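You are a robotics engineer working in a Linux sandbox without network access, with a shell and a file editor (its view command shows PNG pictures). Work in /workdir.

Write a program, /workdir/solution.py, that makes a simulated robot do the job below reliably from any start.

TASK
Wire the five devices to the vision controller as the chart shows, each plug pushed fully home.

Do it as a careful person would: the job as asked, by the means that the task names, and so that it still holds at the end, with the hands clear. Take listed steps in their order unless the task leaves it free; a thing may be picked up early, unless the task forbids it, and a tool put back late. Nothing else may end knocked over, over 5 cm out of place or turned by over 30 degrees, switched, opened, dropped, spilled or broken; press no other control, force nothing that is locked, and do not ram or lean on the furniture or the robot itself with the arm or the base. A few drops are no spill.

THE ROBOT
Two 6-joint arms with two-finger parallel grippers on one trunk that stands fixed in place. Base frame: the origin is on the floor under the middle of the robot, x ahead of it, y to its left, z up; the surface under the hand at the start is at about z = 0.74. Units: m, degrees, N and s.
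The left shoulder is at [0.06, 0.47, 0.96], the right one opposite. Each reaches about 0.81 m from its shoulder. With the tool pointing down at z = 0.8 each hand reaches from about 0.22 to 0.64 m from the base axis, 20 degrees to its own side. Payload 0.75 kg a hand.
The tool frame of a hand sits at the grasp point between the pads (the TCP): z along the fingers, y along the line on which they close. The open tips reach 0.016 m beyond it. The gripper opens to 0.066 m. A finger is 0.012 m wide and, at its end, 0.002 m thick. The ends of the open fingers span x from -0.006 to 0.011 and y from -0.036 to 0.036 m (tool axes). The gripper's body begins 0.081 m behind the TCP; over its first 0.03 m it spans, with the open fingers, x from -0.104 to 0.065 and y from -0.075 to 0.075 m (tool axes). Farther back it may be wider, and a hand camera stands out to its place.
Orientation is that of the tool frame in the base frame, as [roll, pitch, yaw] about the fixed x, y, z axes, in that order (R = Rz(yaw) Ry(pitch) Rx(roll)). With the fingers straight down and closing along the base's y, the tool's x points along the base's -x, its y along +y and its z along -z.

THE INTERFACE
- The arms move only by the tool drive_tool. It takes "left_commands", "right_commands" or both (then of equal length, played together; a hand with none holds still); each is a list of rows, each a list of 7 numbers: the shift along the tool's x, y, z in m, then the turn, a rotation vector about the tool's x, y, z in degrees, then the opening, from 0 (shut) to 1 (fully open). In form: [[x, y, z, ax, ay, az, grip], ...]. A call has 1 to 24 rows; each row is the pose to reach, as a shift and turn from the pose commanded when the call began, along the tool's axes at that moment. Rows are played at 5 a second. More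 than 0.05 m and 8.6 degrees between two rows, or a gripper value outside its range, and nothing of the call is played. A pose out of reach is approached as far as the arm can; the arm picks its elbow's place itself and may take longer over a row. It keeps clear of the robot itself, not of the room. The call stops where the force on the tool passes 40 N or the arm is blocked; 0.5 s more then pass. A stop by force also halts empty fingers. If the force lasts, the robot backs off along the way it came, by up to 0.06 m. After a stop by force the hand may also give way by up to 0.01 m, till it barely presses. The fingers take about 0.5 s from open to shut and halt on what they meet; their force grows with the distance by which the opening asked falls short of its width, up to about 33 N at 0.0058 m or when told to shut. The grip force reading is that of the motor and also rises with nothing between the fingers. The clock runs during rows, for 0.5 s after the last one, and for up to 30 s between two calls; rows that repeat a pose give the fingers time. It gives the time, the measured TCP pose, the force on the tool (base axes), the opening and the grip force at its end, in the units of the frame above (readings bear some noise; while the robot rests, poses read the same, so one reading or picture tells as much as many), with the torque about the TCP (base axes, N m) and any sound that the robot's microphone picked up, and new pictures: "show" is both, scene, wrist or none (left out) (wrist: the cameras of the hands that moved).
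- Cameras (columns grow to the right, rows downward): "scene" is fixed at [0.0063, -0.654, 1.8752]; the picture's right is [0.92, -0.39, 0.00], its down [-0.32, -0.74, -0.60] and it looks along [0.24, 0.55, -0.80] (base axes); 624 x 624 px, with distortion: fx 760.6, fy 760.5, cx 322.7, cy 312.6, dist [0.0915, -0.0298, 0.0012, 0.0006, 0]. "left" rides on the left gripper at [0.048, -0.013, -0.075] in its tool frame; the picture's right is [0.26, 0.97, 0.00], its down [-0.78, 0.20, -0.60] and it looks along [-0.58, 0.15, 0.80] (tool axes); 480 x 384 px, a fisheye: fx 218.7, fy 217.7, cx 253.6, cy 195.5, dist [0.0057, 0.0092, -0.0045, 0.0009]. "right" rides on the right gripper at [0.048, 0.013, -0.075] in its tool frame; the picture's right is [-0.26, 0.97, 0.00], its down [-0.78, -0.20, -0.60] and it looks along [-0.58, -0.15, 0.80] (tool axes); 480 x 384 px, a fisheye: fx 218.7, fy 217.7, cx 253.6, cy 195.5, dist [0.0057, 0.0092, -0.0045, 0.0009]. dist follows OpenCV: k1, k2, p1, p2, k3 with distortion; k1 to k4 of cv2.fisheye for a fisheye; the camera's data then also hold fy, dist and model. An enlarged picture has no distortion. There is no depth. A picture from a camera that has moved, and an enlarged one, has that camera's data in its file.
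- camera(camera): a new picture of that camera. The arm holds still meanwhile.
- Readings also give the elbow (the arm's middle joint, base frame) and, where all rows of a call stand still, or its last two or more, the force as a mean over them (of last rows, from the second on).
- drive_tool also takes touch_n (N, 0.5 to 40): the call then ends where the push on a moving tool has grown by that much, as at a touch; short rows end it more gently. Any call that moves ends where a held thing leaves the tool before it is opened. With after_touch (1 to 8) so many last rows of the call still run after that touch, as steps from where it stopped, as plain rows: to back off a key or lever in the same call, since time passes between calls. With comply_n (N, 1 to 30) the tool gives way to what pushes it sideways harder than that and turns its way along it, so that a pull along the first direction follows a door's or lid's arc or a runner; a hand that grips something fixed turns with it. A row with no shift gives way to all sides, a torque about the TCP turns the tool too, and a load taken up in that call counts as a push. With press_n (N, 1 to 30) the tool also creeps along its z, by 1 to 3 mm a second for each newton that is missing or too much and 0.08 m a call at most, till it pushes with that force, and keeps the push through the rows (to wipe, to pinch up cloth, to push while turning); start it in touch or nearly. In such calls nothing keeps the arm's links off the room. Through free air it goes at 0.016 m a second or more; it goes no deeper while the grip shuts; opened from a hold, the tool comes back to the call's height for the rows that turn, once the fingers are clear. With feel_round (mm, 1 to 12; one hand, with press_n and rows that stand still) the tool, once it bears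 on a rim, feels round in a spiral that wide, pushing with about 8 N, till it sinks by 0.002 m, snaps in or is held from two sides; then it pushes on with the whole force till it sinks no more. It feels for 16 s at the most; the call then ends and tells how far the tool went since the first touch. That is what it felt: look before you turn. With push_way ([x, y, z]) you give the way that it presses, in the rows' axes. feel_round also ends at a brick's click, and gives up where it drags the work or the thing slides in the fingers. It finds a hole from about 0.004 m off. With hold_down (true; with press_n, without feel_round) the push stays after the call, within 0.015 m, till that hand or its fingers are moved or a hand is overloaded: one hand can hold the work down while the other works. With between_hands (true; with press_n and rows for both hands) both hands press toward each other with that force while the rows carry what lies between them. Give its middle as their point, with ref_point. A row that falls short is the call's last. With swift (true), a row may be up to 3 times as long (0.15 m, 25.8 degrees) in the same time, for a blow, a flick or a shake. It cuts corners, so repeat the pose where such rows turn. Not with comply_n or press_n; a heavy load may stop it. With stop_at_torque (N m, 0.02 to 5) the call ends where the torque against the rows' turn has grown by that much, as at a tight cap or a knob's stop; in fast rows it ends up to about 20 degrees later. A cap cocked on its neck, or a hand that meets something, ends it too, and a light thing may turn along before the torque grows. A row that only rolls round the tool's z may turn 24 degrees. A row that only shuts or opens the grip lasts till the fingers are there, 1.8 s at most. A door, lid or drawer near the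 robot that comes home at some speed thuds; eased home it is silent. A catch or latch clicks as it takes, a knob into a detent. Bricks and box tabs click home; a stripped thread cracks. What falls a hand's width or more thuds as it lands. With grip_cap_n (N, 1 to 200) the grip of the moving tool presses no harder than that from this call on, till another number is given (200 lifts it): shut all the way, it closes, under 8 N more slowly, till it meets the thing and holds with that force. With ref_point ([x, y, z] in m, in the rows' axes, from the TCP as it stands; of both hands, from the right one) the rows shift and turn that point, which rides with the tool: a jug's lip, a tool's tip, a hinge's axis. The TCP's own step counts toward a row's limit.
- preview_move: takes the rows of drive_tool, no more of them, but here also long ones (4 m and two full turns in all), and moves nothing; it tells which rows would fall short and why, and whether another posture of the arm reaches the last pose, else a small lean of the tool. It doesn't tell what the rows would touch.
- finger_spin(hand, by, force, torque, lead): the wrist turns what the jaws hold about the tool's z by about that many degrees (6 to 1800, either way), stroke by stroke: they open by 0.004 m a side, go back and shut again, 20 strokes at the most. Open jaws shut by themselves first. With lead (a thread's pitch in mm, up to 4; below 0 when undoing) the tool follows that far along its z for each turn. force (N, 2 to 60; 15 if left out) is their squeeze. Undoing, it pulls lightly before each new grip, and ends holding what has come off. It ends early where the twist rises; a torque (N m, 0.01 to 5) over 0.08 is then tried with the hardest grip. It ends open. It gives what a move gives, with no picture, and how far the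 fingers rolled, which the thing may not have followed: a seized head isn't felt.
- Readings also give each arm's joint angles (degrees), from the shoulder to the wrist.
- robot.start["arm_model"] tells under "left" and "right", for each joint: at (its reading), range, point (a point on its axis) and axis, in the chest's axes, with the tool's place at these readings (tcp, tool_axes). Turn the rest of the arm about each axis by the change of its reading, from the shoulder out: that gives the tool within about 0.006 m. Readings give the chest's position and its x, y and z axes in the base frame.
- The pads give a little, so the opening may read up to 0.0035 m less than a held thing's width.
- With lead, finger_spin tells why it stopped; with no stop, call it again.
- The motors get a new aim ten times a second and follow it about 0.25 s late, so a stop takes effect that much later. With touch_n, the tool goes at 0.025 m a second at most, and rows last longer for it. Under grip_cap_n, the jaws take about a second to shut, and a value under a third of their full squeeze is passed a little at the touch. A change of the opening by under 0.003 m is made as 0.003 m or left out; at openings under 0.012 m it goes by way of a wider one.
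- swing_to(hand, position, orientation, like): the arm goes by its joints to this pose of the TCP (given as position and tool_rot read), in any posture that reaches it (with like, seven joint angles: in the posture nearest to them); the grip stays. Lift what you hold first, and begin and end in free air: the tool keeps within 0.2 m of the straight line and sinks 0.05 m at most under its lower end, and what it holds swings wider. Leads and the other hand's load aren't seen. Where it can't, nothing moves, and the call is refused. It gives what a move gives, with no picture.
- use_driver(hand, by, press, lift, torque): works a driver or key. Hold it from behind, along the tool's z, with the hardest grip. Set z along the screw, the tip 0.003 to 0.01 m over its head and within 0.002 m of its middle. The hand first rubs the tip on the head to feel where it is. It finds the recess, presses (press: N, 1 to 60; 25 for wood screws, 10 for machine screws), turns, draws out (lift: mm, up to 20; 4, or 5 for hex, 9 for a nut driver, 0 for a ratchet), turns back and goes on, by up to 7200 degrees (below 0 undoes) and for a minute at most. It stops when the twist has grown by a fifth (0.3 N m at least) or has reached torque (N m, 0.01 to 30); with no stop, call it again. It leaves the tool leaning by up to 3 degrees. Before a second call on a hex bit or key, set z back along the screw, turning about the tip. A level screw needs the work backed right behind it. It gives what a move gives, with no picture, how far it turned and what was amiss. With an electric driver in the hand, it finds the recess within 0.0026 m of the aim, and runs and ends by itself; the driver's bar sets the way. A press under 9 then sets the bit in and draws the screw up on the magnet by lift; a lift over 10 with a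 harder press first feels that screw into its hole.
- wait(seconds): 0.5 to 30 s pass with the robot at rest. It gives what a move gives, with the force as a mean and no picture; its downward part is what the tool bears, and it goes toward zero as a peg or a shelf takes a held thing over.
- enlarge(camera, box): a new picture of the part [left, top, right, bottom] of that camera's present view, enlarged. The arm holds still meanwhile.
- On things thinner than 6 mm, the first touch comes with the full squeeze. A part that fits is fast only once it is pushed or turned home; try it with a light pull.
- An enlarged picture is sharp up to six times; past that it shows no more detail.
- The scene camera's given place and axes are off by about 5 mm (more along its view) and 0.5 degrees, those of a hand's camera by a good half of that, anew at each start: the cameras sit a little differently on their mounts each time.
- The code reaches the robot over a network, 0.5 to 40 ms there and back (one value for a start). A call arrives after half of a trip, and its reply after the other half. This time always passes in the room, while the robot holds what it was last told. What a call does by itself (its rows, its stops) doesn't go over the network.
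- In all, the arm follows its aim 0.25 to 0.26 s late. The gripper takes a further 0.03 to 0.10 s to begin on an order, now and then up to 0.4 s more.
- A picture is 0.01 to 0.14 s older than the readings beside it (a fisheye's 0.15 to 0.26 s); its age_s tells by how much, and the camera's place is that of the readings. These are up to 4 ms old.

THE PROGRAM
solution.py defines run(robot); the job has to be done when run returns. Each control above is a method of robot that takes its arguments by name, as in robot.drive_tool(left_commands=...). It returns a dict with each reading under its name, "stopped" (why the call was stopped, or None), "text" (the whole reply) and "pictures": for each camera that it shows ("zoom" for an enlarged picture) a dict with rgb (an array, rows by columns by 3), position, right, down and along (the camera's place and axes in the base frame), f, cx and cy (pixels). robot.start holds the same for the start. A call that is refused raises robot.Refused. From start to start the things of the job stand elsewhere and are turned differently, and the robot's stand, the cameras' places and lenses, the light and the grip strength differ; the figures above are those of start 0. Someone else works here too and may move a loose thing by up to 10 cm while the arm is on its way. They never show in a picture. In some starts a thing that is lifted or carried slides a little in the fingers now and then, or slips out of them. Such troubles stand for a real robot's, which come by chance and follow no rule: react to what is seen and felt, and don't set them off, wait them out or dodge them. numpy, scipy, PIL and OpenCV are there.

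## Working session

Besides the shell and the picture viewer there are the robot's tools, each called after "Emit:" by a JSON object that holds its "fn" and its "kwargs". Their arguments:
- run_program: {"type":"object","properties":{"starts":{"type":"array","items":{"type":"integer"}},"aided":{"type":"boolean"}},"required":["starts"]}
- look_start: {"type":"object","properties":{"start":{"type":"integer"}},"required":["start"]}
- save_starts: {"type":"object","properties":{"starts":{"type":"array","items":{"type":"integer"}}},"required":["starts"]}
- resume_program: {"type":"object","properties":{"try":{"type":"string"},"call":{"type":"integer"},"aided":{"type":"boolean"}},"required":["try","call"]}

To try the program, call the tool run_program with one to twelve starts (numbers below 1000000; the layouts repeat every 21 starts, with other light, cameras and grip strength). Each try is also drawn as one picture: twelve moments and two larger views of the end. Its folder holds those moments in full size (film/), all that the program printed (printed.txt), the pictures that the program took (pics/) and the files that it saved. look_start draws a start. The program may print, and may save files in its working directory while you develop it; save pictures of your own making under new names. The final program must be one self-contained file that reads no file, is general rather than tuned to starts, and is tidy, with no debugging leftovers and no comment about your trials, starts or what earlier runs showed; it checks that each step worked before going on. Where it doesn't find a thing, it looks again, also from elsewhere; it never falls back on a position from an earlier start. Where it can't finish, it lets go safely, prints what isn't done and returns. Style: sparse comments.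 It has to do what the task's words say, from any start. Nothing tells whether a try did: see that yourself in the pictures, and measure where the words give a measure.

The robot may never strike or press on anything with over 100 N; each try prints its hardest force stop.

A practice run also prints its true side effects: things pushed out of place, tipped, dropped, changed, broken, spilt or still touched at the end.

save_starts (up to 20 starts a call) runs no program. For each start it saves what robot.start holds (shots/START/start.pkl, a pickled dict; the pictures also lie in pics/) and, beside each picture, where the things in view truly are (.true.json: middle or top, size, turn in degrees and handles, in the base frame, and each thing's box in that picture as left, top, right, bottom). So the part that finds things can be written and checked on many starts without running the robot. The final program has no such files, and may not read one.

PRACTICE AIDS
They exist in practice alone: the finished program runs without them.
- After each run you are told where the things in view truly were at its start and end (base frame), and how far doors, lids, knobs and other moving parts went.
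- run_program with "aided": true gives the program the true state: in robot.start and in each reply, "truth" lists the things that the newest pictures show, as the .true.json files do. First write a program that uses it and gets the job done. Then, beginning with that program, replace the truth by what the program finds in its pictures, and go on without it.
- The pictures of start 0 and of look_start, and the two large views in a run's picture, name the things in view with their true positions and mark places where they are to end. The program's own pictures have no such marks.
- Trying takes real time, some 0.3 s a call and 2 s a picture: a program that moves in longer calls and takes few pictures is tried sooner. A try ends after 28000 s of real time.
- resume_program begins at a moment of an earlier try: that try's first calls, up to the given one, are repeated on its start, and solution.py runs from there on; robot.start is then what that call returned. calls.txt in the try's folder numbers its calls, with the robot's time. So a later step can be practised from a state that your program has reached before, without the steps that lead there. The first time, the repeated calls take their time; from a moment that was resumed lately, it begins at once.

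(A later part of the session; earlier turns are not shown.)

```bash
cd /workdir; cat src/80_job.py
```

```text
# ---------------------------------------------------------------- plugging in

# newtons, and degrees by which the plug is rocked
PUSHES = ((6, 0), (10, 0), (13, 0), (16, 0), (19, 0), (22, 0), (22, 1.5), (22, -1.5), (25, 0), (25, 2), (25, -2), (28, 0))


class Plugging(Handover):

    def align(self, arm, kind, held, y, belief):
        """Looks between the fingers: corrects the arm's pose by the lettering and the plug's by its outline."""
        pic = arm.look((place(self.rig, [0, y, 0.016]) + place(arm.pose @ held, kind.middle)) / 2, 140)
        guess = inv(self.rig) @ arm.camera
        if belief is None:
            prior = spread(0.003, 0.5 * DEG)
        else:
            step = inv(guess) @ belief[0]
            drift = 0.2 * MM + 0.015 * np.linalg.norm(step[:3, 3])
            prior = np.linalg.inv(adjoint(step) @ np.linalg.inv(belief[1]) @ adjoint(step).T + np.linalg.inv(spread(drift, 0.1 * DEG)))
        camera, info, good = fit_face([pic], guess, prior, (0.006, 0.002, 0.0012))
        before = arm.pose @ held @ shift(kind.tip)  #D
        arm.fix = self.rig @ camera @ inv(arm.mount) @ inv(arm.model(arm.q))
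        log('face', len(good), (arm.pose @ held @ shift(kind.tip) - before)[:3, 3] * 1000)  #D
        return self.refit(arm, pic, kind, held), (camera, prior + info)

    def refit(self, arm, pic, kind, held):
        """The plug's pose in the fingers, or None where they have lost it."""
        if arm.width < kind.height - 0.004:
            return None
        fits = [fit_plug(arm, pic, kind, arm.pose @ held, spread((0.002, 0.0005, 0.0015), np.array([2, 4, 1]) * DEG), (12, 8, 5, 3, 3))]
        for angles in ((-10, 10), (-25, 25, -40, 40)):
            if max(share for _, share in fits) < 0.7:
                fits += [fit_plug(arm, pic, kind, arm.pose @ frame(None, PAD) @ turn(1, a * DEG) @ frame(None, -PAD) @ held @ shift(x),
                                  spread((0.004, 0.0007, 0.003), np.array([3, 10, 2]) * DEG), (24, 16, 8, 5, 3, 3))
                         for x in (-0.003, 0.003) for a in angles]
        P, share = max(fits, key=lambda f: f[1])
        show_plug(arm, pic, kind, P)  #D
        log('held', share, inv(held) @ inv(arm.pose) @ P)  #D
        return inv(arm.pose) @ P if share > 0.4 else held

    def at(self, kind, held, y, roll, depth, up=0.0):
        """The tool's pose with the held plug's tip that deep in the socket at y."""
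        return self.socket(y) @ shift(depth - kind.tip, 0, up) @ turn(0, roll) @ inv(held)

    def tip(self, arm, kind, held, y):
        """Where the held plug's tip is in the frame of the socket at y."""
        return place(inv(self.socket(y)) @ arm.pose @ held, [kind.tip, 0, 0])

    def push(self, arm, T, nose, newtons, way=None):
        """Heads for T, ready to bear that force on the nose along the sockets' axis; the waist gives 6.3 N m at most."""
        q = arm.posture(T)
        if q is None:
            return False
        along, across = self.rig[:3, 0] @ jacobian(arm.hand, q, nose), self.rig[:3, 1] @ jacobian(arm.hand, q, nose)
        sideways = (np.clip(newtons * along[0], -6.3, 6.3) - newtons * along[0]) / across[0]
        return arm.follow([q], step=0.012, torque=newtons * along + sideways * across, way=way, learn=0)

    def press_home(self, arm, kind, held, y, roll, way=None, most=28):
        """Pushes a plug that has entered its socket harder and harder until it snaps in."""
        heard, nose = len(self.heard), place(held, [kind.tip / 2, 0, 0])
        for newtons, rock in PUSHES:
            depth = min(self.tip(arm, kind, held, y)[0] + 0.004, kind.tip + MM)
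            T = self.socket(y) @ turn(2, rock * DEG) @ inv(self.socket(y)) @ self.at(kind, held, y, roll, depth)
            moved = self.push(arm, T, nose, newtons, way)
            log('push', newtons, lie(inv(self.socket(y)) @ arm.pose @ held @ shift(kind.tip)), arm.force)  #D
            astray = np.linalg.norm(self.tip(arm, kind, held, y)[1:]) > 0.004
            if not moved or astray or 'snap' in self.heard[heard:] or newtons >= most or np.linalg.norm(arm.force) > 37:
                break
        self.push(arm, arm.pose, nose, 5)
        log('relax', self.tip(arm, kind, held, y) * 1000, arm.force)  #D
        return 'snap' in self.heard[heard:]

    def insert(self, arm, kind, held, y, roll):
        """Plugs the held plug into the socket at y; returns whether to leave it there, and the grip on it."""
        def at(depth, up=0.0):
            return self.at(kind, held, y, roll, depth, up)

        def tip():
            return self.tip(arm, kind, held, y)

        def state(tag): log(tag, lie(inv(self.socket(y)) @ arm.pose @ held @ shift(kind.tip)), 'F', arm.force, 'w', arm.width * 1000)  #D
        self.travel(arm, at(-0.035, 0.02), step=0.025)
        held, belief = self.align(arm, kind, held, y, None)
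        for attempt in range(4):
            if held is None or not self.reaches(arm, at(kind.tip), kind.width, 0):
                break
            arm.anchor()
            arm.move(at(-0.014, 0.001), step=0.012)
            state('near')  #D
            held, belief = self.align(arm, kind, held, y, belief)
            if held is None:
                break
            way = arm.run_up(at(-0.013), at(-0.005))
            state('at')  #D
            held, belief = self.align(arm, kind, held, y, belief)
            if held is None:
                break
            for _ in range(4):
                if np.linalg.norm(tip()[1:]) > 0.45 * MM:
                    way = arm.run_up(at(-0.011), at(-0.003))
                    state('at')  #D
            heard = len(self.heard)
            for depth, newtons in ((0.001, 0), (0.003, 2), (0.005, 4)):
                if tip()[0] < 0.0025:
                    self.push(arm, at(depth), place(held, [kind.tip, 0, 0]), newtons, way)
                    state('touch')  #D
            if tip()[0] < 0.002 and np.linalg.norm(tip()[1:]) < 0.003:
                self.call('drive_tool', **{arm.hand + '_commands': [[0] * 7] * 2}, press_n=8, feel_round=3, push_way=held[:3, 0].tolist())
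                state('felt')  #D
                arm.drift()
                arm.command = frame(None, 0.003 * self.rig[:3, 0]) @ arm.command
                arm.anchor()
                state('anchored')  #D
            snapped = 'snap' in self.heard[heard:]
            if snapped or tip()[0] > 0.002 and np.linalg.norm(tip()[1:]) < 0.004:
                snapped |= self.press_home(arm, kind, held, y, roll, way, 6 if snapped else 28)
            if not snapped:
                held, belief = self.align(arm, kind, held, y, belief)
            if snapped or held is None or tip()[0] > 0.005 and np.linalg.norm(tip()[1:]) < 0.003:
                if not snapped: log('entered')  #D
                return True, held
            state('missed')  #D
            arm.move(frame(None, -self.rig[:3, 0] * (max(0, tip()[0]) + 0.004)) @ arm.pose, at(-0.02, 0.002), step=0.008, learn=0)
        return False, held

    def gap(self, arm, kind, y):
        """How far a picture shows the plug standing out of the socket at y; None where it shows no plug there."""
        arm.fix = np.eye(4)
        pic = arm.look(place(self.rig, [-0.01, y, 0.003]), 170)
        camera, _, good = fit_face([pic], inv(self.rig) @ arm.camera, spread(0.004, 0.7 * DEG), (0.009, 0.003, 0.0012))
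        arm.fix = self.rig @ camera @ inv(arm.mount) @ inv(arm.model(arm.q))
        fits = []
        for out, yaw in ((0, 0), (0, 8), (0, -8), (kind.tip / 2, 0), (kind.tip / 2, 8), (kind.tip / 2, -8)):
            if not fits or max(share for _, share in fits) < 0.8:
                fits.append(fit_plug(arm, pic, kind, self.socket(y) @ turn(2, yaw * DEG) @ shift(-out),
                                     spread((0.004, 0.0007, 0.0007), np.array([3, 4, 5]) * DEG)))
        P, share = max(fits, key=lambda f: f[1])
        show_plug(arm, pic, kind, P)  #D
        log('gap', len(good), share, lie(inv(self.socket(y)) @ P))  #D
        return -(inv(self.socket(y)) @ P)[0, 3] if share > 0.45 and len(good) > 2 else None

    def grips(self, kind, y):
        """The ways to serve the socket at y, best first: (cost, arm, pitch, roll about the plug)."""
        grips = []
        for arm in self.arms.values():
            lever = abs(self.socket(y)[1, 3] - shoulder(arm.hand)[1])
            for pitch in np.arange(15, 41, 5) * DEG:
                for roll in np.array([0, -15, -30] if kind.round else [0]) * DEG * SIDE[arm.hand]:
                    poses = [self.socket(y) @ shift(x, 0, z) @ turn(0, roll) @ grasp(kind, pitch) for x, z in ((0.003, 0), (-0.05, 0.02))]
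                    if all(self.reaches(arm, T, kind.width + SPARE) for T in poses):
                        cost = sum(strain(arm.posture(T)) for T in poses) + abs(pitch / DEG - 28) / 15 + abs(roll) * 2 + 5 * lever
                        grips.append((cost, arm, pitch, roll))
        return sorted(grips, key=lambda g: g[0])

    def confirm(self, arm, kind, y, pitch, roll, slack):
        """From just above a plug in its socket: sees that it is home, and pushes it home if it isn't."""
        G, gap = turn(0, roll) @ grasp(kind, pitch), None
        for attempt in range(4):
            gap = self.gap(arm, kind, y)
            if attempt == 3 or gap is not None and gap < slack + 0.25 * MM * attempt:
                break
            if gap is None:
                arm.move(self.socket(y) @ shift(-0.02 - 0.008 * attempt, 0.004 * (-1) ** attempt, 0.045) @ G, opening=0.045)
                continue
            P = self.socket(y) @ shift(-gap)
            arm.move(shift(z=0.018) @ P @ G, step=0.015, opening=kind.width + SPARE)
            arm.move(P @ G, step=0.008)
            held = squared(inv(arm.pose) @ P)
            arm.grip(0, rows=3)
            self.press_home(arm, kind, held, y, roll, most=13 + 3 * attempt if gap < 0.002 else 28)
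            self.let_go(arm, kind)
        return gap is not None and gap < 0.002

    def revisit(self, kind, y):
        """Goes to see whether a plug is home in the socket at y."""
        self.seated.pop(y, None)
        _, arm, pitch, roll = self.grips(kind, y)[0]
        arm.fix = np.eye(4)
        self.travel(arm, self.socket(y) @ shift(-0.01, 0, 0.04) @ turn(0, roll) @ grasp(kind, pitch), kind.width + SPARE)
        if self.confirm(arm, kind, y, pitch, roll, 0.6 * MM):
            self.seated[y] = kind


# ---------------------------------------------------------------- the job

ORDER = ('white', 'red', 'blue', 'yellow', 'green')


class Errand:
    """A loose end, the socket that it is for, the ways to serve that socket and the cost of doing it first."""

    def __init__(self, job, end, other):
        self.end, self.other, self.cost = end, other, 0.0
        sockets = job.free_sockets(end.kind)
        self.y = min(sockets, key=abs)
        if other:
            # The left end goes to the left socket, or the lead would twist; the near socket comes first, to drag it least.
            self.y = max(sockets) if end.offside(other, end.plug[:3, 3]) > 0 else min(sockets)
            self.cost = 4 * (not other.seen) + min(5, 25 * max(0, np.linalg.norm((job.socket(self.y) - other.plug)[:2, 3]) - 0.3))
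            self.cost += 14 * end.endangers(other, job.socket(self.y)[:3, 3])
        self.grips = job.grips(end.kind, self.y)
        self.handles = sorted(job.handles(end), key=lambda h: h[0])


class Job(Plugging):

    def free_sockets(self, kind):
        return [y for y in (DEVICES[kind.device], PORTS[kind.device]) if y not in self.seated]

    def direct(self, errand):
        """The grasps with which the hand that serves the socket takes the plug: (cost, action, its arguments)."""
        for cost, handle in errand.handles:
            suits = handle.back == REAR if handle.rolled else 0.015 < handle.back < 0.022 and not handle.covered()
            if handle.body and handle.clear and suits:
                cost += errand.cost + (1 if handle.rolled else 3 * (handle.lift > 0)) - errand.grips[0][0]
                option = self.easiest(handle, [(cost + c + handle.skew(a), arm, pitch, a, roll)
                                               for c, arm, pitch, roll in errand.grips[:10] for a in handle.leans()])
                if option:
                    yield option[0], self.plug_in, errand, handle, *option[1:]

    def passed(self, errand):
        """The grasps with which the other hand takes the plug by its front to pass it on."""
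        for cost, handle in errand.handles:
            if handle.back == FRONT and handle.clear:
                cost += errand.cost + (-1 if handle.rolled else 6) - errand.grips[0][0]
                grips = {g[1].hand: g for g in errand.grips[::-1]}.values()
                option = self.easiest(handle, [(cost + c + handle.skew(a) + 5 * abs(p + 30 * DEG), self.partner(taker), p, a, pitch)
                                               for c, taker, pitch, _ in grips
                                               for p in np.array([-30, -20, -10]) * DEG for a in handle.leans()])
                if option:
                    yield option[0], self.pass_on, errand, handle, *option[1:]

    def indirect(self, errand, limit):
        """The grasps with which to move an end to a better place, as far as they cost less than the limit."""
        tried = 0
        for cost, handle in errand.handles:
            cost += errand.cost + 2.5 + 3 * handle.rolled + 0.3 * self.steps[handle.end.kind.colour]
            if tried >= 6 or cost + 1 > limit:
                break
            liked = 25 * DEG if handle.body and not handle.lift else 10 * DEG
            pitches = np.array([30, 20, 10, 0, -10, -20][:3 if handle.shape is BOOT else 4 if handle.lift else 6]) * DEG
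            for arm in self.arms.values():
                option = self.easiest(handle, [(cost + 2 * abs(p - liked * (abs(a) < 15 * DEG)) + 4 * abs(a), arm, p, a)
                                               for p in pitches for a in handle.leans()])
                if option and option[0] < limit:
                    tried += 1
                    total, _, pitch, lean = option
                    if handle.end.hangs:
                        goal = self.hoisting(arm, handle)
                        action, price = self.hoist, 2 * (9 - len(goal)) + sum(strain(arm.posture(T)) for T in goal) / 3
                    else:
                        held = inv(handle.tool(pitch, lean * (not handle.body)))
                        price, T = self.resting_place(arm, handle, held, errand.grips, errand.other)
                        action, goal = self.relocate, [] if T is None else T @ held
                    log('option', arm.hand, errand.y, total, price, handle.back, handle.along)  #D
                    if len(goal) and total + price < limit:
                        limit = total + price
                        yield limit, action, errand, handle, arm, pitch, lean, goal

    def put_back(self, errand, handle, arm, held, roll=0.0):
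        arm.fix = np.eye(4)
        T = self.resting_place(arm, handle, held, errand.grips, errand.other)[1]
        self.lay(arm, handle.shape, shift(z=0.004 * (roll != 0)) @ (handle.at @ inv(held) if T is None else T))

    def lift(self, arm, handle):
        """Raises what the hand holds, first drawing it out from under whatever lies across it."""
        if handle.covered() and not handle.tows():
            out = frame(None, -0.04 * handle.forward() * handle.at[:3, 0] + [0, 0, 0.01]) @ arm.pose
            if self.reaches(arm, out, handle.shape.width):
                arm.move(above(arm.pose, 0.008), out, step=0.012, hold=0, learn=0)
        arm.move(above(arm.pose, 0.035), step=0.012, hold=0, learn=0)

    def deliver(self, errand, handle, arm, held, pitch, roll):
        kind, y = handle.shape, errand.y
        entered, held = self.insert(arm, kind, held, y, roll)
        if held is not None and not entered:
            self.put_back(errand, handle, arm, held)
            return False
        self.let_go(arm, kind)
        if entered and self.confirm(arm, kind, y, pitch, roll, 1.3 * MM):
            self.seated[y], self.steps[kind.colour] = kind, 0
        return y in self.seated

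    def relay(self, errand, handle, giver, held, rolled, pitch):
        """Passes a plug that is held by its front to the hand that plugs it in."""
        kind, taker = handle.shape, self.partner(giver)
        sides = range(0, 360, 90 if kind.round else 180)
        taken = self.hand_over(giver, held @ turn(0, rolled), taker, kind, pitch, (REAR, REAR + 0.003), sides)
        if taken is None:
            self.put_back(errand, handle, giver, held, rolled)
            return False
        return self.deliver(errand, handle, taker, taken, pitch, 0.0)

    def plug_in(self, errand, handle, arm, pitch, lean, roll):
        log('PLUG', handle.shape.colour, arm.hand, errand.y, lie(handle.at)[[0, 1, 5]], (handle.back, handle.lift), np.array([pitch, lean, roll, handle.roll]) / DEG)  #D
        taken, helper = self.pick(arm, handle, pitch, lean), self.partner(arm)
        if taken is None:
            return False
        seen, held, rolled = taken
        if rolled and seen.back < REAR:
            self.let_go(arm, handle.shape)
            seen.end.roll = rolled
            self.close_ups.append((handle.end.plug, seen.end))
            return False
        self.lift(arm, seen)
        if not rolled:
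            return self.deliver(errand, handle, arm, held, pitch, roll)
        taken = self.hand_over(arm, held @ turn(0, rolled), helper, handle.shape, -25 * DEG, (FRONT, FRONT - 0.002), (90, 270))
        if taken is None:
            self.put_back(errand, handle, arm, held, rolled)
            return False
        return self.relay(errand, handle, helper, taken, np.pi / 2, pitch)

    def pass_on(self, errand, handle, giver, pitch, lean, taker_pitch):
        log('PASS', handle.shape.colour, giver.hand, errand.y, lie(handle.at)[[0, 1, 5]], (handle.back, handle.lift), np.array([pitch, lean, handle.roll, taker_pitch]) / DEG)  #D
        taken = self.pick(giver, handle, pitch, lean)
        if taken is None:
            return False
        self.lift(giver, taken[0])
        return self.relay(errand, handle, giver, *taken[1:], taker_pitch)

    def relocate(self, errand, handle, arm, pitch, lean, F):
        log('MOVE', handle.end.kind.colour, arm.hand, errand.y, lie(handle.at)[[0, 1, 5]], ('tow' if handle.tows() else 'cord') + ' %.3f' % handle.along if handle.shape is CORD else (round(handle.back, 3), handle.lift), np.array([pitch, lean]) / DEG, 'to', lie(F)[[0, 1, 5]])  #D
        taken = self.pick(arm, handle, pitch, lean)
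        if taken is None:
            return False
        seen, held, rolled = taken
        self.lift(arm, handle if handle.shape is CORD else seen)
        T = shift(z=0.004 * (rolled != 0)) @ F @ (inv(held) if handle.body else handle.tool(pitch, lean))
        if self.reaches(arm, shift(z=0.005) @ T, handle.shape.width + SPARE, 0):
            self.lay(arm, handle.shape, T)
        else:
            self.put_back(errand, handle, arm, held, rolled)
        return True

    def hoist(self, errand, handle, arm, pitch, lean, poses):
        log('MOVE', handle.end.kind.colour, arm.hand, errand.y, lie(handle.at)[[0, 1, 5]], 'hoist %.3f' % handle.along, np.array([pitch, lean]) / DEG, len(poses), 'to', lie(poses[-1])[[0, 1, 2]])  #D
        if self.pick(arm, handle, pitch, lean) is None:
            return False
        arm.move(above(arm.pose, 0.03), step=0.012, hold=0, learn=0)
        if not any(arm.move(*poses, step=0.015, learn=0) for _ in range(2)):
            arm.move(poses[-1], step=0.015, learn=0)
        log('lay', lie(arm.pose), arm.width * 1000)  #D
        self.let_go(arm, CORD)
        return True

    def step(self, kind):
        """One move toward this lead's plugs being home."""
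        ends = self.loose_ends(kind)
        for y in self.free_sockets(kind):
            if any(end.shows_at(self.socket(y)) for end in ends):
                log('in socket', y)  #D
                self.revisit(kind, y)
                if y in self.seated:
                    return
        errands = [Errand(self, end, next((e for e in ends if e is not end), None)) for end in ends]
        errands = sorted((errand for errand in errands if errand.grips), key=lambda e: e.cost)
        plans = [plan for errand in errands for plan in (*self.direct(errand), *self.passed(errand))]
        for errand in errands:
            plans += self.indirect(errand, min([plan[0] for plan in plans] + [100]))
        log('errands', *[(e.y, round(float(e.cost), 1)) for e in errands], *['%.1f' % p[0] + p[1].__name__[0] for p in plans])  #D
        if not plans: log('NO PLAN')  #D
        if plans:
            _, action, errand, handle, *how = min(plans, key=lambda plan: plan[0])
            known, blind = len(self.close_ups), handle.near is handle.end
            # A first close look that only changes the plan isn't a failure.
            if not action(errand, handle, *how) and not (blind and len(self.close_ups) > known):
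                self.failed.append((handle.style, handle.point))

    def stand_down(self):
        """Lays down whatever a hand still holds and raises both hands."""
        for arm in self.arms.values():
            if arm.opening == 0 and arm.width > 0.002:
                x, _, z = place(arm.pose, PAD)
                back = shift(min(0, self.rig[0, 3] - 0.1 - x)) @ arm.pose
                arm.move(back, shift(z=TABLE + 0.01 - z) @ back, step=0.012, learn=0)
                arm.grip(arm.width + SPARE, rows=2)
            self.park(arm)

    def check_all(self):
        self.heard = ''
        for y, kind in sorted(self.seated.items()):
            self.revisit(kind, y)

    def work(self):
        checked = False
        for _ in range(150):
            pending = [KINDS[c] for c in ORDER if self.free_sockets(KINDS[c]) and self.steps[c] < 24]
            if 'pop' in self.heard or not pending and not checked:
                self.check_all()
                checked = True
            elif pending:
                kind, checked = min(pending, key=lambda k: self.steps[k.colour] // 12), False
                checkpoint(self, kind.colour)  #D
                self.steps[kind.colour] += 1
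                try:
                    self.step(kind)
                except self.robot.Refused as refusal:
                    print('Refused:', refusal)
                    self.stand_down()
            else:
                break

    def undone(self):
        return [f'{kind.colour} lead to the {name} {kind.device} socket' for kind in KINDS.values()
                for name, sockets in (("device's", DEVICES), ("controller's", PORTS)) if sockets[kind.device] not in self.seated]


def run(robot):
    job = Job(robot)
    try:
        if job.set_up():
            job.work()
    finally:
        job.stand_down()
        print('Not done: ' + '; '.join(job.undone()) if job.undone() else 'All ten plugs are home.')
        log('SEATED', len(job.seated), job.steps)  #D
        checkpoint(job, 'end')  #D
        show_table(job, job.overlook(0.17), [])  #D
```

```bash
cd /workdir; cat src/70_plugging.py
```

```text
# ---------------------------------------------------------------- finding, picking and laying plugs

HOVER = 0.05
SPARE = 0.009
LIFT = 0.004
FRONT, REAR = 0.003, 0.023
ROLLED = 15 * DEG


def stature(shape, roll):
    return shape.height * abs(np.cos(roll)) + shape.width * abs(np.sin(roll))


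def grasp(shape, pitch, lean=0.0, back=0.016, roll=0.0):
    """The tool's pose in the level frame of a plug or a cord that lies on the table."""
    T = shift(-back) @ tool_axes(pitch, 0, lean) @ frame(None, -PAD)
    lowest = place(T, np.concatenate(fingers(shape.width + SPARE)))[:, 2].min()
    return shift(z=max(0, 0.5 * MM - stature(shape, roll) / 2 - lowest)) @ T


def above(T, height):
    """The tool raised in the plane of its pads."""
    y = T[:3, 1]
    return frame(None, height * unit([0, 0, 1] - y[2] * y)) @ T


def strain(q):
    return 10.0 if ease(q) <= 0 else 2 * np.exp(-ease(q) / (8 * DEG))


def squared(held):
    """The pose that the closing pads give a plug: midway between them and square to them."""
    x, y = unit(held[:3, 0] * [1, 0, 1]), [0, 1, 0]
    return frame(np.c_[x, y, np.cross(x, y)], held[:3, 3] * [1, 0, 1])


def roll_in_hand(kind, held, width):
    """The roll of a plug between the pads, from its pose before they closed and from their width."""
    roll = -wrap(2 * np.arctan2(held[1, 2], held[1, 1])) / 2
    if not kind.round and width < (kind.width + kind.height) / 2 - 1.2 * MM:
        return np.pi / 2
    if kind.round or np.cos(4 * roll) > -0.5 and -0.002 < width - kind.width < 0.001:
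        return 0.0
    return np.copysign(max(abs(roll), 20 * DEG), roll)


def about(kind, R):
    return frame(None, kind.middle) @ R @ frame(None, -kind.middle)


def flat(P, kind):
    return level(P @ frame(None, kind.middle)) @ frame(None, -kind.middle)


def fit_plug(arm, pic, kind, P, prior, reaches=(16, 8, 5, 3, 3), covers=()):
    """A plug's pose from its outline, and the share of the outline that was seen."""
    T, _, share = fit_outline(pic, inv(arm.camera) @ P, prior, plug_outline(pic, kind, [*arm.finger_covers(pic), *covers]),
                              lambda v: likeness(v, kind.colour, arm.wood), reaches)
    return arm.camera @ T, share


def fit_lying(arm, pic, kind, P):
    """The same for a plug on the table, which its cord may have rolled or tilted."""
    def fit(roll, tilt, slack):
        guess = shift(z=0.012 * np.sin(tilt) + np.sin(roll) ** 2 * (kind.width - kind.height) / 2) @ P
        Q, share = fit_plug(arm, pic, kind, guess @ about(kind, turn(1, tilt) @ turn(0, roll)),
                            spread(0.004, np.array([slack, slack, 8]) * DEG), (16, 10, 6, 4, 3, 3))
        return Q, share - 0.02 * (roll != 0) - 0.02 * (tilt != 0)

    fits = [fit(roll * DEG, 0, 7) for roll in ([0] if kind.round else [0, 90])]
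    if max(share for _, share in fits) < 0.9:
        rolls = [0] if kind.round else [0, 30, -30, 60, -60, 90]
        fits += [fit(roll * DEG, tilt * DEG, 15) for roll in rolls for tilt in (0, 18)]
    Q, share = max(fits, key=lambda f: f[1])
    show_plug(arm, pic, kind, Q)  #D
    log('lying', [round(float(f[1]), 2) for f in fits[:2]], share, lie(Q))  #D
    return Q, share


class Handle:
    """A place to take a loose end by: its plug or boot, `back` behind the front and `lift` higher than usual, or its cord."""

    def __init__(self, end, at, shape, back=0.0, lift=0.0, along=0.0):
        self.end, self.at, self.shape, self.back, self.lift, self.along = end, at, shape, back, lift, along
        self.point, self.style, self.body = place(at, [-back, 0, 0]), (shape, lift), shape is end.kind
        self.near = end if shape is CORD else end.close_up
        self.roll, self.rolled = self.near.roll * self.body, abs(end.close_up.roll) > ROLLED

    def tool(self, pitch, lean):
        return shift(z=self.lift) @ grasp(self.shape, pitch, lean, self.back, self.roll)

    def pose(self, pitch, lean):
        """The tool's pose in the room, where nothing lies lower than on the table."""
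        return shift(z=max(0, TABLE + self.shape.height / 2 - self.at[2, 3])) @ self.at @ self.tool(pitch, lean)

    def leans(self):
        """The sideways leans at which both fingers still get down beside it."""
        depth = self.shape.height - self.lift - (0.0015 if self.shape.round else 0.0055)
        most = np.arcsin(depth / (self.shape.width + SPARE)) if self.body else (45 if self.shape is BOOT else 25) * DEG
        most += 10 * DEG * (self.body and self.rolled and not self.lift)
        return [a for a in np.arange(-40, 41, 10) * DEG if abs(a) <= most]

    def skew(self, lean):
        """The cost of a lean: the pads had best meet a pair of faces squarely."""
        return 3 * abs(lean) + 1.5 * abs(np.sin(2 * (lean - self.roll))) * self.body

    def hindrance(self):
        """The share of the place for the fingers that other leads take up."""
        half, floor = self.shape.width / 2, max(TABLE, self.at[2, 3] - 0.008)
        span = -self.back - 0.008, -self.back + 0.008
        across = self.near.share(self.at, span, half - MM, floor + self.shape.height)
        if self.lift:
            return across
        strand = any(abs(i * CORD_STEP - self.along) > 0.03 and np.linalg.norm((F[:3, 3] - self.point)[:2]) < half + 0.011
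                     for i, F in enumerate(self.near.cord))
        return max(across, 0.15 * strand, self.near.share(self.at, span, half + 0.007, floor + CORD_RADIUS))

    def overhang(self, z):
        """The same for cords that hang at this height, which only a view from high above can tell."""
        at = self.at if self.shape is CORD else self.end.plug
        return self.end.share(at, (-self.back - 0.008, -self.back + 0.008), self.shape.width / 2 + 0.007, z)

    def covered(self):
        """Whether something lies across the plug ahead of the fingers."""
        return self.shape is CORD or self.near.share(self.at, (-self.back, self.end.kind.tip), 0.004, TABLE + self.shape.height) > 0.06

    def tows(self):
        """Whether the plug trails over the table instead of coming up with the hand."""
        return self.along > 0.06 or not self.end.seen

    def forward(self):
        """1 where the handle's x points to the plug, else -1."""
        return np.sign(self.at[:3, 0] @ self.end.cord[int(self.along / CORD_STEP)][:3, 0]) if self.shape is CORD else 1


class Bench(Cell):
    """The loose ends on the table."""

    def __init__(self, robot):
        super().__init__(robot)
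        self.failed, self.phantoms, self.close_ups, self.steps = [], [], [], dict.fromkeys(KINDS, 0)

    def seats(self, kind):
        return [self.socket(y) for y, k in self.seated.items() if k is kind]

    def overlook(self, y, opening=0.0):
        for arm in self.arms.values():
            self.park(arm)
            if opening:
                arm.grip(opening, rows=2)
        return [View(arm, arm.look([0.33, y * SIDE[arm.hand], TABLE], (210, 180)), self.rig) for arm in self.arms.values()]

    def loose_ends(self, kind):
        """Looks over the table for the ends of this lead that aren't plugged in."""
        seats, views, found = self.seats(kind), [], []
        for y, opening in ((0.17, 0), (0.42, 0.066)):
            for view in self.overlook(y, opening):
                views.append(view)
                found += [(score - 0.3 * abs(P[1, 3] - view.eye[1]), P, view) for score, P in view.plugs(kind, seats)
                          if score > 0.5 + 0.15 * sum(apart(P, Q, kind) < 0.012 for Q in self.phantoms)]
            found = distinct(found, kind)[:2 - len(seats)]
            if sum(f[0] > 0.6 for f in found) == 2 - len(seats):
                break
        ends = [End(kind, sorted(views, key=lambda v: v is not view), P) for _, P, view in found]
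        for end, (P, close_up) in product(ends, self.close_ups):
            if close_up.kind is kind and apart(P, end.plug, kind) < 0.008:
                end.close_up = close_up
        if len(ends) + len(seats) < 2:
            ends += self.hidden_end(kind, views, [end.plug for end in ends] + seats)
        show_table(self, views, ends)  #D
        log('ends', kind.colour, *['%.2f' % f[0] for f in found], *[(e.seen, fmt(lie(e.plug)[[0, 1, 5]]), len(e.cord)) for e in ends])  #D
        return ends

    def hidden_end(self, kind, views, plugs):
        """Follows the cord from a known plug, or else from where it shows best, to where it goes out of sight."""
        if plugs:
            boot = place(plugs[0], [-kind.length - 0.006, 0, 0])
            views = sorted(views, key=lambda v: abs(v.eye[1] - boot[1]))
            starts = [(views[0].ground(views[0].pixels(boot), CORD_Z), heading(plugs[0]) + np.pi)]
        else:
            grid = table_grid((0.2, -0.6), (self.rig[0, 3] - 0.02, 0.6), 2 * MM, CORD_Z)
            seen = cv2.blur(look_up(views, [view.colours[kind.colour] for view in views], grid), (3, 3))
            starts = [(grid[np.unravel_index(seen.argmax(), seen.shape)], a) for a in np.arange(6) * 60 * DEG]
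        cord = max((trace(views, kind.colour, *start, kind.reach, 0.05) for start in starts), key=len)
        cord = [F @ turn(2, np.pi) for F in cord[::-1]]
        return [End(kind, views, cord[0], cord)] if len(cord) > 12 else []

    def handles(self, end):
        """The places by which this end can be taken, each with a cost."""
        kind, handles = end.kind, []
        if end.seen:
            at = flat(end.close_up.plug, kind)
            handles += [(cost, Handle(end, at, kind, back, lift)) for cost, back, lift in (
                (0, 0.016, 0), (0.6, 0.021, 0), (1, 0.011, 0), (1, REAR, 0), (2, FRONT, 0),
                (1.5, 0.016, LIFT), (2, REAR, LIFT), (2, 0.009, LIFT))]
            handles.append((2.5, Handle(end, at, BOOT, kind.length + 0.009)))
        for i in range(3, min(len(end.cord), 70), 2):
            handles += [(3 + 0.12 * i + k / 3, Handle(end, end.cord[i] @ turn(2, k * np.pi), CORD, along=i * CORD_STEP)) for k in (0, 1)]
        costs = []
        for cost, handle in handles:
            hindrance = self.hindrance(handle)
            misses = [np.linalg.norm(handle.point - point) for style, point in self.failed if style == handle.style]
            handle.clear = hindrance < 0.06 + self.daring(kind)
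            cost += 40 * hindrance + 2 * (not handle.clear) + sum(4 * (d < 0.007) + 1.0 * (d < 0.02) for d in misses)
            costs.append((cost, handle))
        return costs

    def hindrance(self, handle):
        """How much is in the fingers' way, counting cords that hang down from their sockets."""
        x, y, _ = place(inv(self.rig), handle.point)
        hanging = 0.045 * ramp(x, -0.19, -0.06) * any(abs(y - seat) < 0.03 - 0.5 * x for seat in self.seated)
        return max([handle.hindrance()] + [handle.overhang(TABLE + z) for z in np.arange(0.012, hanging, 0.008)])

    def daring(self, kind):
        """The longer a lead has resisted, the more may be in the way."""
        return 0.015 * max(0, self.steps[kind.colour] - 5)

    def is_free(self, handle):
        log('hindrance', handle.back, handle.hindrance())  #D
        return handle.hindrance() < 0.08 + self.daring(handle.end.kind)

    def can_pick(self, arm, T, width):
        return all(self.reaches(arm, above(T, z), width + SPARE) for z in (0, HOVER))

    def easiest(self, handle, choices):
        """Of these choices (cost, arm, pitch, lean, ...), the cheapest with which the handle can be reached."""
        options = []
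        for cost, arm, pitch, lean, *rest in choices:
            T = handle.pose(pitch, lean)
            q = arm.posture(T)
            if ease(q) > 0:
                options.append((cost + strain(q), T, arm, pitch, lean, *rest))
        options.sort(key=lambda o: o[0])
        return next(((o[0], *o[2:]) for o in options if self.can_pick(o[2], o[1], handle.shape.width)), None)

    def hover(self, arm, T, width):
        return any(self.travel(arm, T, width + SPARE, step=0.048) for _ in range(2))

    def find_plug(self, arm, handle, pitch, lean):
        """The handle as it shows from just above, if the plug is still there and clear."""
        if not self.hover(arm, above(handle.pose(pitch, lean), HOVER), handle.shape.width):
            return None
        kind, P, view = handle.end.kind, handle.at, View(arm, arm.look(handle.point, 160), self.rig)
        middle = place(P, kind.middle)[:2]
        found = [Q for _, Q in view.plugs(kind, self.seats(kind), middle - 0.035, middle + 0.035)
                 if apart(P, Q, kind) < 0.025 and abs(wrap(heading(Q) - heading(P))) < 35 * DEG]
        P, share = fit_lying(arm, view.pic, kind, (found + [P])[0])
        if share < (0.35 if found else 0.6):
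            log('gone')  #D
            self.phantoms.append(handle.end.plug)
            return None
        end = End(kind, [view], P)
        self.close_ups.append((handle.end.plug, end))
        if abs(end.roll) > ROLLED and handle.near is handle.end:
            log('ROLLED', end.roll / DEG)  #D
            return None
        for back in [handle.back] + [0.016, 0.021] * (FRONT < handle.back < REAR):
            seen = Handle(end, flat(P, kind), handle.shape, back, handle.lift)
            if self.is_free(seen):
                return seen
        log('blocked')  #D
        show('blocked', view.pic, mask=end.images[0])  #D
        return None

    def spot_cord(self, arm, end, F, G, hover, low, high):
        """Where two views show the cord that seemed to be at F, between these heights over it on the first line of sight."""
        T, ray, views = above(F @ G, hover), end.line_of_sight(F[:3, 3]), []
        if not self.reaches(arm, T, CORD.width + SPARE, 0) or not self.hover(arm, T, CORD.width):
            return None, None
        asides = [T @ shift(0, y * SIDE[arm.hand]) for y in (-0.028, 0.028, -0.018, 0.018)]
        for aside in [A for A in asides if self.reaches(arm, A, CORD.width + SPARE)][:1] + [None]:
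            views.append(View(arm, arm.look(F[:3, 3] + ray * (low + high) / 3, 160 + 80 * (hover > HOVER)), self.rig))
            if aside is not None:
                arm.move(aside)
        across = np.arange(-4, 4.1, 0.5) * MM
        profile = np.where(np.abs(across) < CORD_RADIUS, 1 / 9, -0.5 / 8)
        line = np.stack(np.meshgrid(np.arange(-10, 11, 5) * MM, across, 0.0, indexing='ij'), -1).reshape(-1, 3)
        ys, zs = (v.reshape(-1, 1) for v in np.meshgrid(np.arange(-20, 20.1, 0.5) * MM, np.linspace(low, high, 47)))
        spots, best = ys * [0, 1, 0] + zs * (ray @ F[:3, :3]), (0.45, None)
        for yaw in np.arange(-40, 41, 5) * DEG:
            X = place(F, spots[:, None] + place(turn(2, yaw), line))
            score = sum(view.read(view.colours[end.kind.colour], X).reshape(len(spots), 5, -1).mean(1) @ profile for view in views) / 2
            score -= (10 * np.abs(ys) + 0.12 * np.abs(zs) / high).ravel() + 0.2 * abs(yaw)
            if score.max() > best[0]:
                best = score.max(), F @ frame(None, spots[score.argmax()]) @ turn(2, yaw)
        if best[1] is None: log('gone'); show('nocord', views[0].pic)  #D
        else: log('cord', best[0], lie(inv(F) @ best[1])); show('cord', views[0].pic, (views[0].back @ best[1], [CORD.body]))  #D
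        return best[1], views[0]

    def find_cord(self, arm, handle, pitch, lean):
        """The handle as it shows from just above, if the cord is still there, on the table or over it, and clear."""
        end, G = handle.end, handle.tool(pitch, lean)
        F, view = self.spot_cord(arm, end, handle.at, G, HOVER, -0.006, 0.04)
        if F is None:
            F, view = self.spot_cord(arm, end, handle.at, G, 3 * HOVER, 0.02, 0.12)
            if F is not None:
                F, view = self.spot_cord(arm, end, F, G, HOVER, -0.015, 0.015)
        if F is None:
            return None
        piece = [F @ shift(x) for x in np.arange(-3, 4) * CORD_STEP]
        seen = Handle(End(end.kind, [view], F @ shift(0.2), piece), F, CORD, along=0.015)
        if not self.is_free(seen): log('blocked')  #D
        return seen if self.is_free(seen) else None

    def pick(self, arm, handle, pitch, lean):
        """Takes hold of the handle; returns it as found, its frame in the tool and the plug's roll in that frame, or None."""
        shape, kind = handle.shape, handle.end.kind
        seen = (self.find_cord if shape is CORD else self.find_plug)(arm, handle, pitch, lean)
        if seen is None:
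            return None
        F, G = seen.at, seen.tool(pitch, lean)
        if not self.reaches(arm, seen.pose(pitch, lean), shape.width + SPARE, -0.002):
            log('cannot reach')  #D
            return None
        arm.move(above(F @ G, 0.016), step=0.02)
        if shape is CORD:
            P, G = F, shift(z=-2 * MM) @ above(G, -np.clip(F[2, 3] - CORD_Z, 0, 0.006))
        else:
            pic = arm.look(place(F, kind.middle), 120)
            P, share = fit_lying(arm, pic, kind, F)
            keep('close', arm, pic, kind, P)  #D
            if share < 0.35:
                log('gone')  #D
                return None
            F = flat(P, kind)
        arm.move(F @ G, step=0.008, learn=0)
        self.close_ups = []
        log('down', lie(arm.pose)[:3] - lie(F @ G)[:3], arm.force)  #D
        sink = SPARE / (2 if handle.body else 1) * abs(np.sin(lean))
        if (arm.pose - F @ G)[2, 3] < (0.005 if handle.body else 0.008) and arm.play([shift(z=-sink) @ arm.command] * 3, 0):
            log('grip', arm.width * 1000)  #D
            if not handle.body and 0.0013 < arm.width < shape.width + (0.009 if shape is BOOT else 0.002):
                return seen, inv(arm.pose) @ P, 0.0
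            if handle.body and -0.0033 < arm.width - kind.height < (0.002 if kind.round else np.hypot(kind.width, kind.height) - MM - kind.height):
                log('inhand', roll_in_hand(kind, inv(arm.pose) @ P, arm.width) / DEG)  #D
                return seen, squared(inv(arm.pose) @ P), roll_in_hand(kind, inv(arm.pose) @ P, arm.width)
        show('badgrip', arm.look(handle.point, 120))  #D
        self.let_go(arm, shape)
        return None

    def let_go(self, arm, shape):
        arm.grip(max(arm.width, shape.width) + SPARE, rows=2)
        arm.move(above(arm.pose, 0.03) @ shift(z=-0.015), step=0.015, hold=0, learn=0)

    def spots(self, z):
        return table_grid((0.27, -0.48), (self.rig[0, 3] - 0.09, 0.561), 0.015, z).reshape(-1, 3)

    def carried(self, handle):
        """Where a plug that comes up with the hand would stay put: (cost, its pose, the handle's)."""
        P, anchor = level(handle.end.plug), handle.end.behind(handle.along + 0.16)
        drawn, hold = P[:3, 3] - anchor, inv(P) @ handle.at
        for X in self.spots(P[2, 3]):
            way, far = X - anchor, np.linalg.norm(X - P[:3, 3])
            swing = wrap(np.arctan2(way[1], way[0]) - np.arctan2(drawn[1], drawn[0]))
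            cost = 3 * far + 0.7 * abs(swing) + 15 * max(0, np.linalg.norm(drawn) - np.linalg.norm(way))
            for a in np.array([0, -20, 20] if far > 0.03 else []) * DEG:
                Z = frame(None, X) @ turn(2, heading(P) + swing + a)
                yield cost + 0.7 * abs(a), Z, Z @ hold

    def towed(self, handle):
        """The same for a plug that trails behind the hand."""
        end, back = handle.end, turn(2, np.pi * (handle.forward() < 0))
        trailing = handle.along + (0.036 if end.seen else max(0.08, end.kind.reach - len(end.cord) * CORD_STEP))
        for X in self.spots(CORD_Z):
            way = end.plug[:3, 3] - X
            if np.linalg.norm(way) > handle.along + 0.08:
                F = frame(None, X) @ turn(2, np.arctan2(way[1], way[0]))
                Z = F @ shift(trailing)
                cost = 1 + 2 * np.linalg.norm(X - handle.point) + 12 * max(0, trailing + 0.04 - np.linalg.norm(way))
                yield cost + 15 * min(0.15, max(0, 0.26 - Z[0, 3])), Z, F @ back

    def resting_place(self, arm, handle, held, takers, other):
        """Where to lay a held end so that it lies free, on its side of the other end, for a hand that serves its socket."""
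        end, kind = handle.end, handle.end.kind
        seats, side = [S[:3, 3] for S in self.seats(kind)], SIDE[takers[0][1].hand]
        tether = (kind.reach - 0.06 if end.seen else len(end.cord) * CORD_STEP - 0.02) - handle.along
        failed = np.array([point for _, point in self.failed] + [np.zeros(3)])
        places = []
        for cost, Z, F in self.towed(handle) if handle.tows() else self.carried(handle):
            X = Z[:3, 3]
            cost += (5 if handle.tows() else 20) * max(0, 0.08 - side * X[1])
            cost += 15 * np.clip(0.3 - X[0], 0, 0.04) + 0.5 * min(4, np.sum(np.linalg.norm(failed - X, axis=1) < 0.06))
            if other and other.seen:
                cost += min(4, 60 * max(0, 0.03 - np.sign(end.offside(other, end.plug[:3, 3])) * end.offside(other, X)))
                cost += 10 * max(0, np.linalg.norm(X - other.plug[:3, 3]) - 0.28) + 10 * end.endangers(other, X)
            if all(np.linalg.norm(F[:3, 3] - S) < tether for S in seats):
                places.append((cost, Z, F @ inv(held)))
        best, footprint = (30, None), table_grid((-0.04, -0.02), (0.013, 0.0201), 0.002, 0)
        for cost, Z, T in sorted(places, key=lambda p: p[0]):
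            if cost > best[0]:
                break
            cost += strain(arm.posture(T)) / 2
            if end.seen and cost < best[0]:
                cost += 30 * end.clutter(place(shift(z=CORD_Z - Z[2, 3]) @ Z, footprint), 0.03)
            for a in () if handle.tows() else (-15 * DEG, 15 * DEG):
                if cost < best[0]:
                    cost += min(strain(taker.posture(Z @ turn(2, a) @ grasp(kind, pitch))) for _, taker, pitch, _ in takers[:3]) / 3
            if cost < best[0] and self.can_pick(arm, T, handle.shape.width):
                best = cost, T
        return best

    def hoisting(self, arm, handle):
        """Poses that draw a hanging end back onto the table: level at first, then up over the seated plug and down to one side."""
        kind, grip, poses = handle.end.kind, handle.point, []
        pivot = ([place(S, [-0.04, 0, 0]) for S in self.seats(kind)] + [np.array([self.rig[0, 3] - 0.04, grip[1], SOCKET_Z])])[0]
        radius, azimuth = np.linalg.norm((grip - pivot)[:2]) - 0.015, np.arctan2(*(grip - pivot)[1::-1])
        swing = wrap(np.pi + np.sign(DEVICES[kind.device]) * 60 * DEG - azimuth)
        for far, rise, share in ((0.75, 8, 0), (0.5, 15, 0), (0.3, 45, 0), (0.6, 72, 0), (1, 88, 0.5),
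                                 (1, 65, 1), (1, 42, 1), (1, 20, 1), (1, -5, 1)):
            X = pivot + far * radius * (turn(2, azimuth + share * swing) @ turn(1, -rise * DEG))[:3, 0]
            bearing = turn(2, np.arctan2(*(X - shoulder(arm.hand))[1::-1]))
            upright = turn(2, heading(handle.at) + share * swing) @ grasp(CORD, 0, 0, 0)
            choices = [(frame(None, X) @ bearing @ turn(1, -tilt) @ inv(bearing) @ upright, tilt) for tilt in np.arange(0, 61, 10) * DEG]
            choices = [(strain(arm.posture(T)) + tilt, T) for T, tilt in choices if self.reaches(arm, T, CORD.width + SPARE)]
            poses += [min(choices, key=lambda c: c[0])[1]] if choices else []
        return poses

    def lay(self, arm, shape, T):
        """Lays what the hand holds down with the tool at T; a cord is let go clear of the table."""
        T = shift(z=0.006 if shape in (CORD, BOOT) else 0) @ T
        for _ in range(2):
            if arm.width > 0.001 and self.travel(arm, shift(z=0.025) @ T, step=0.025):
                arm.move(shift(z=MM) @ T, step=0.008, learn=0)
                break
        log('lay', lie(T), arm.width * 1000)  #D
        self.let_go(arm, shape)
```

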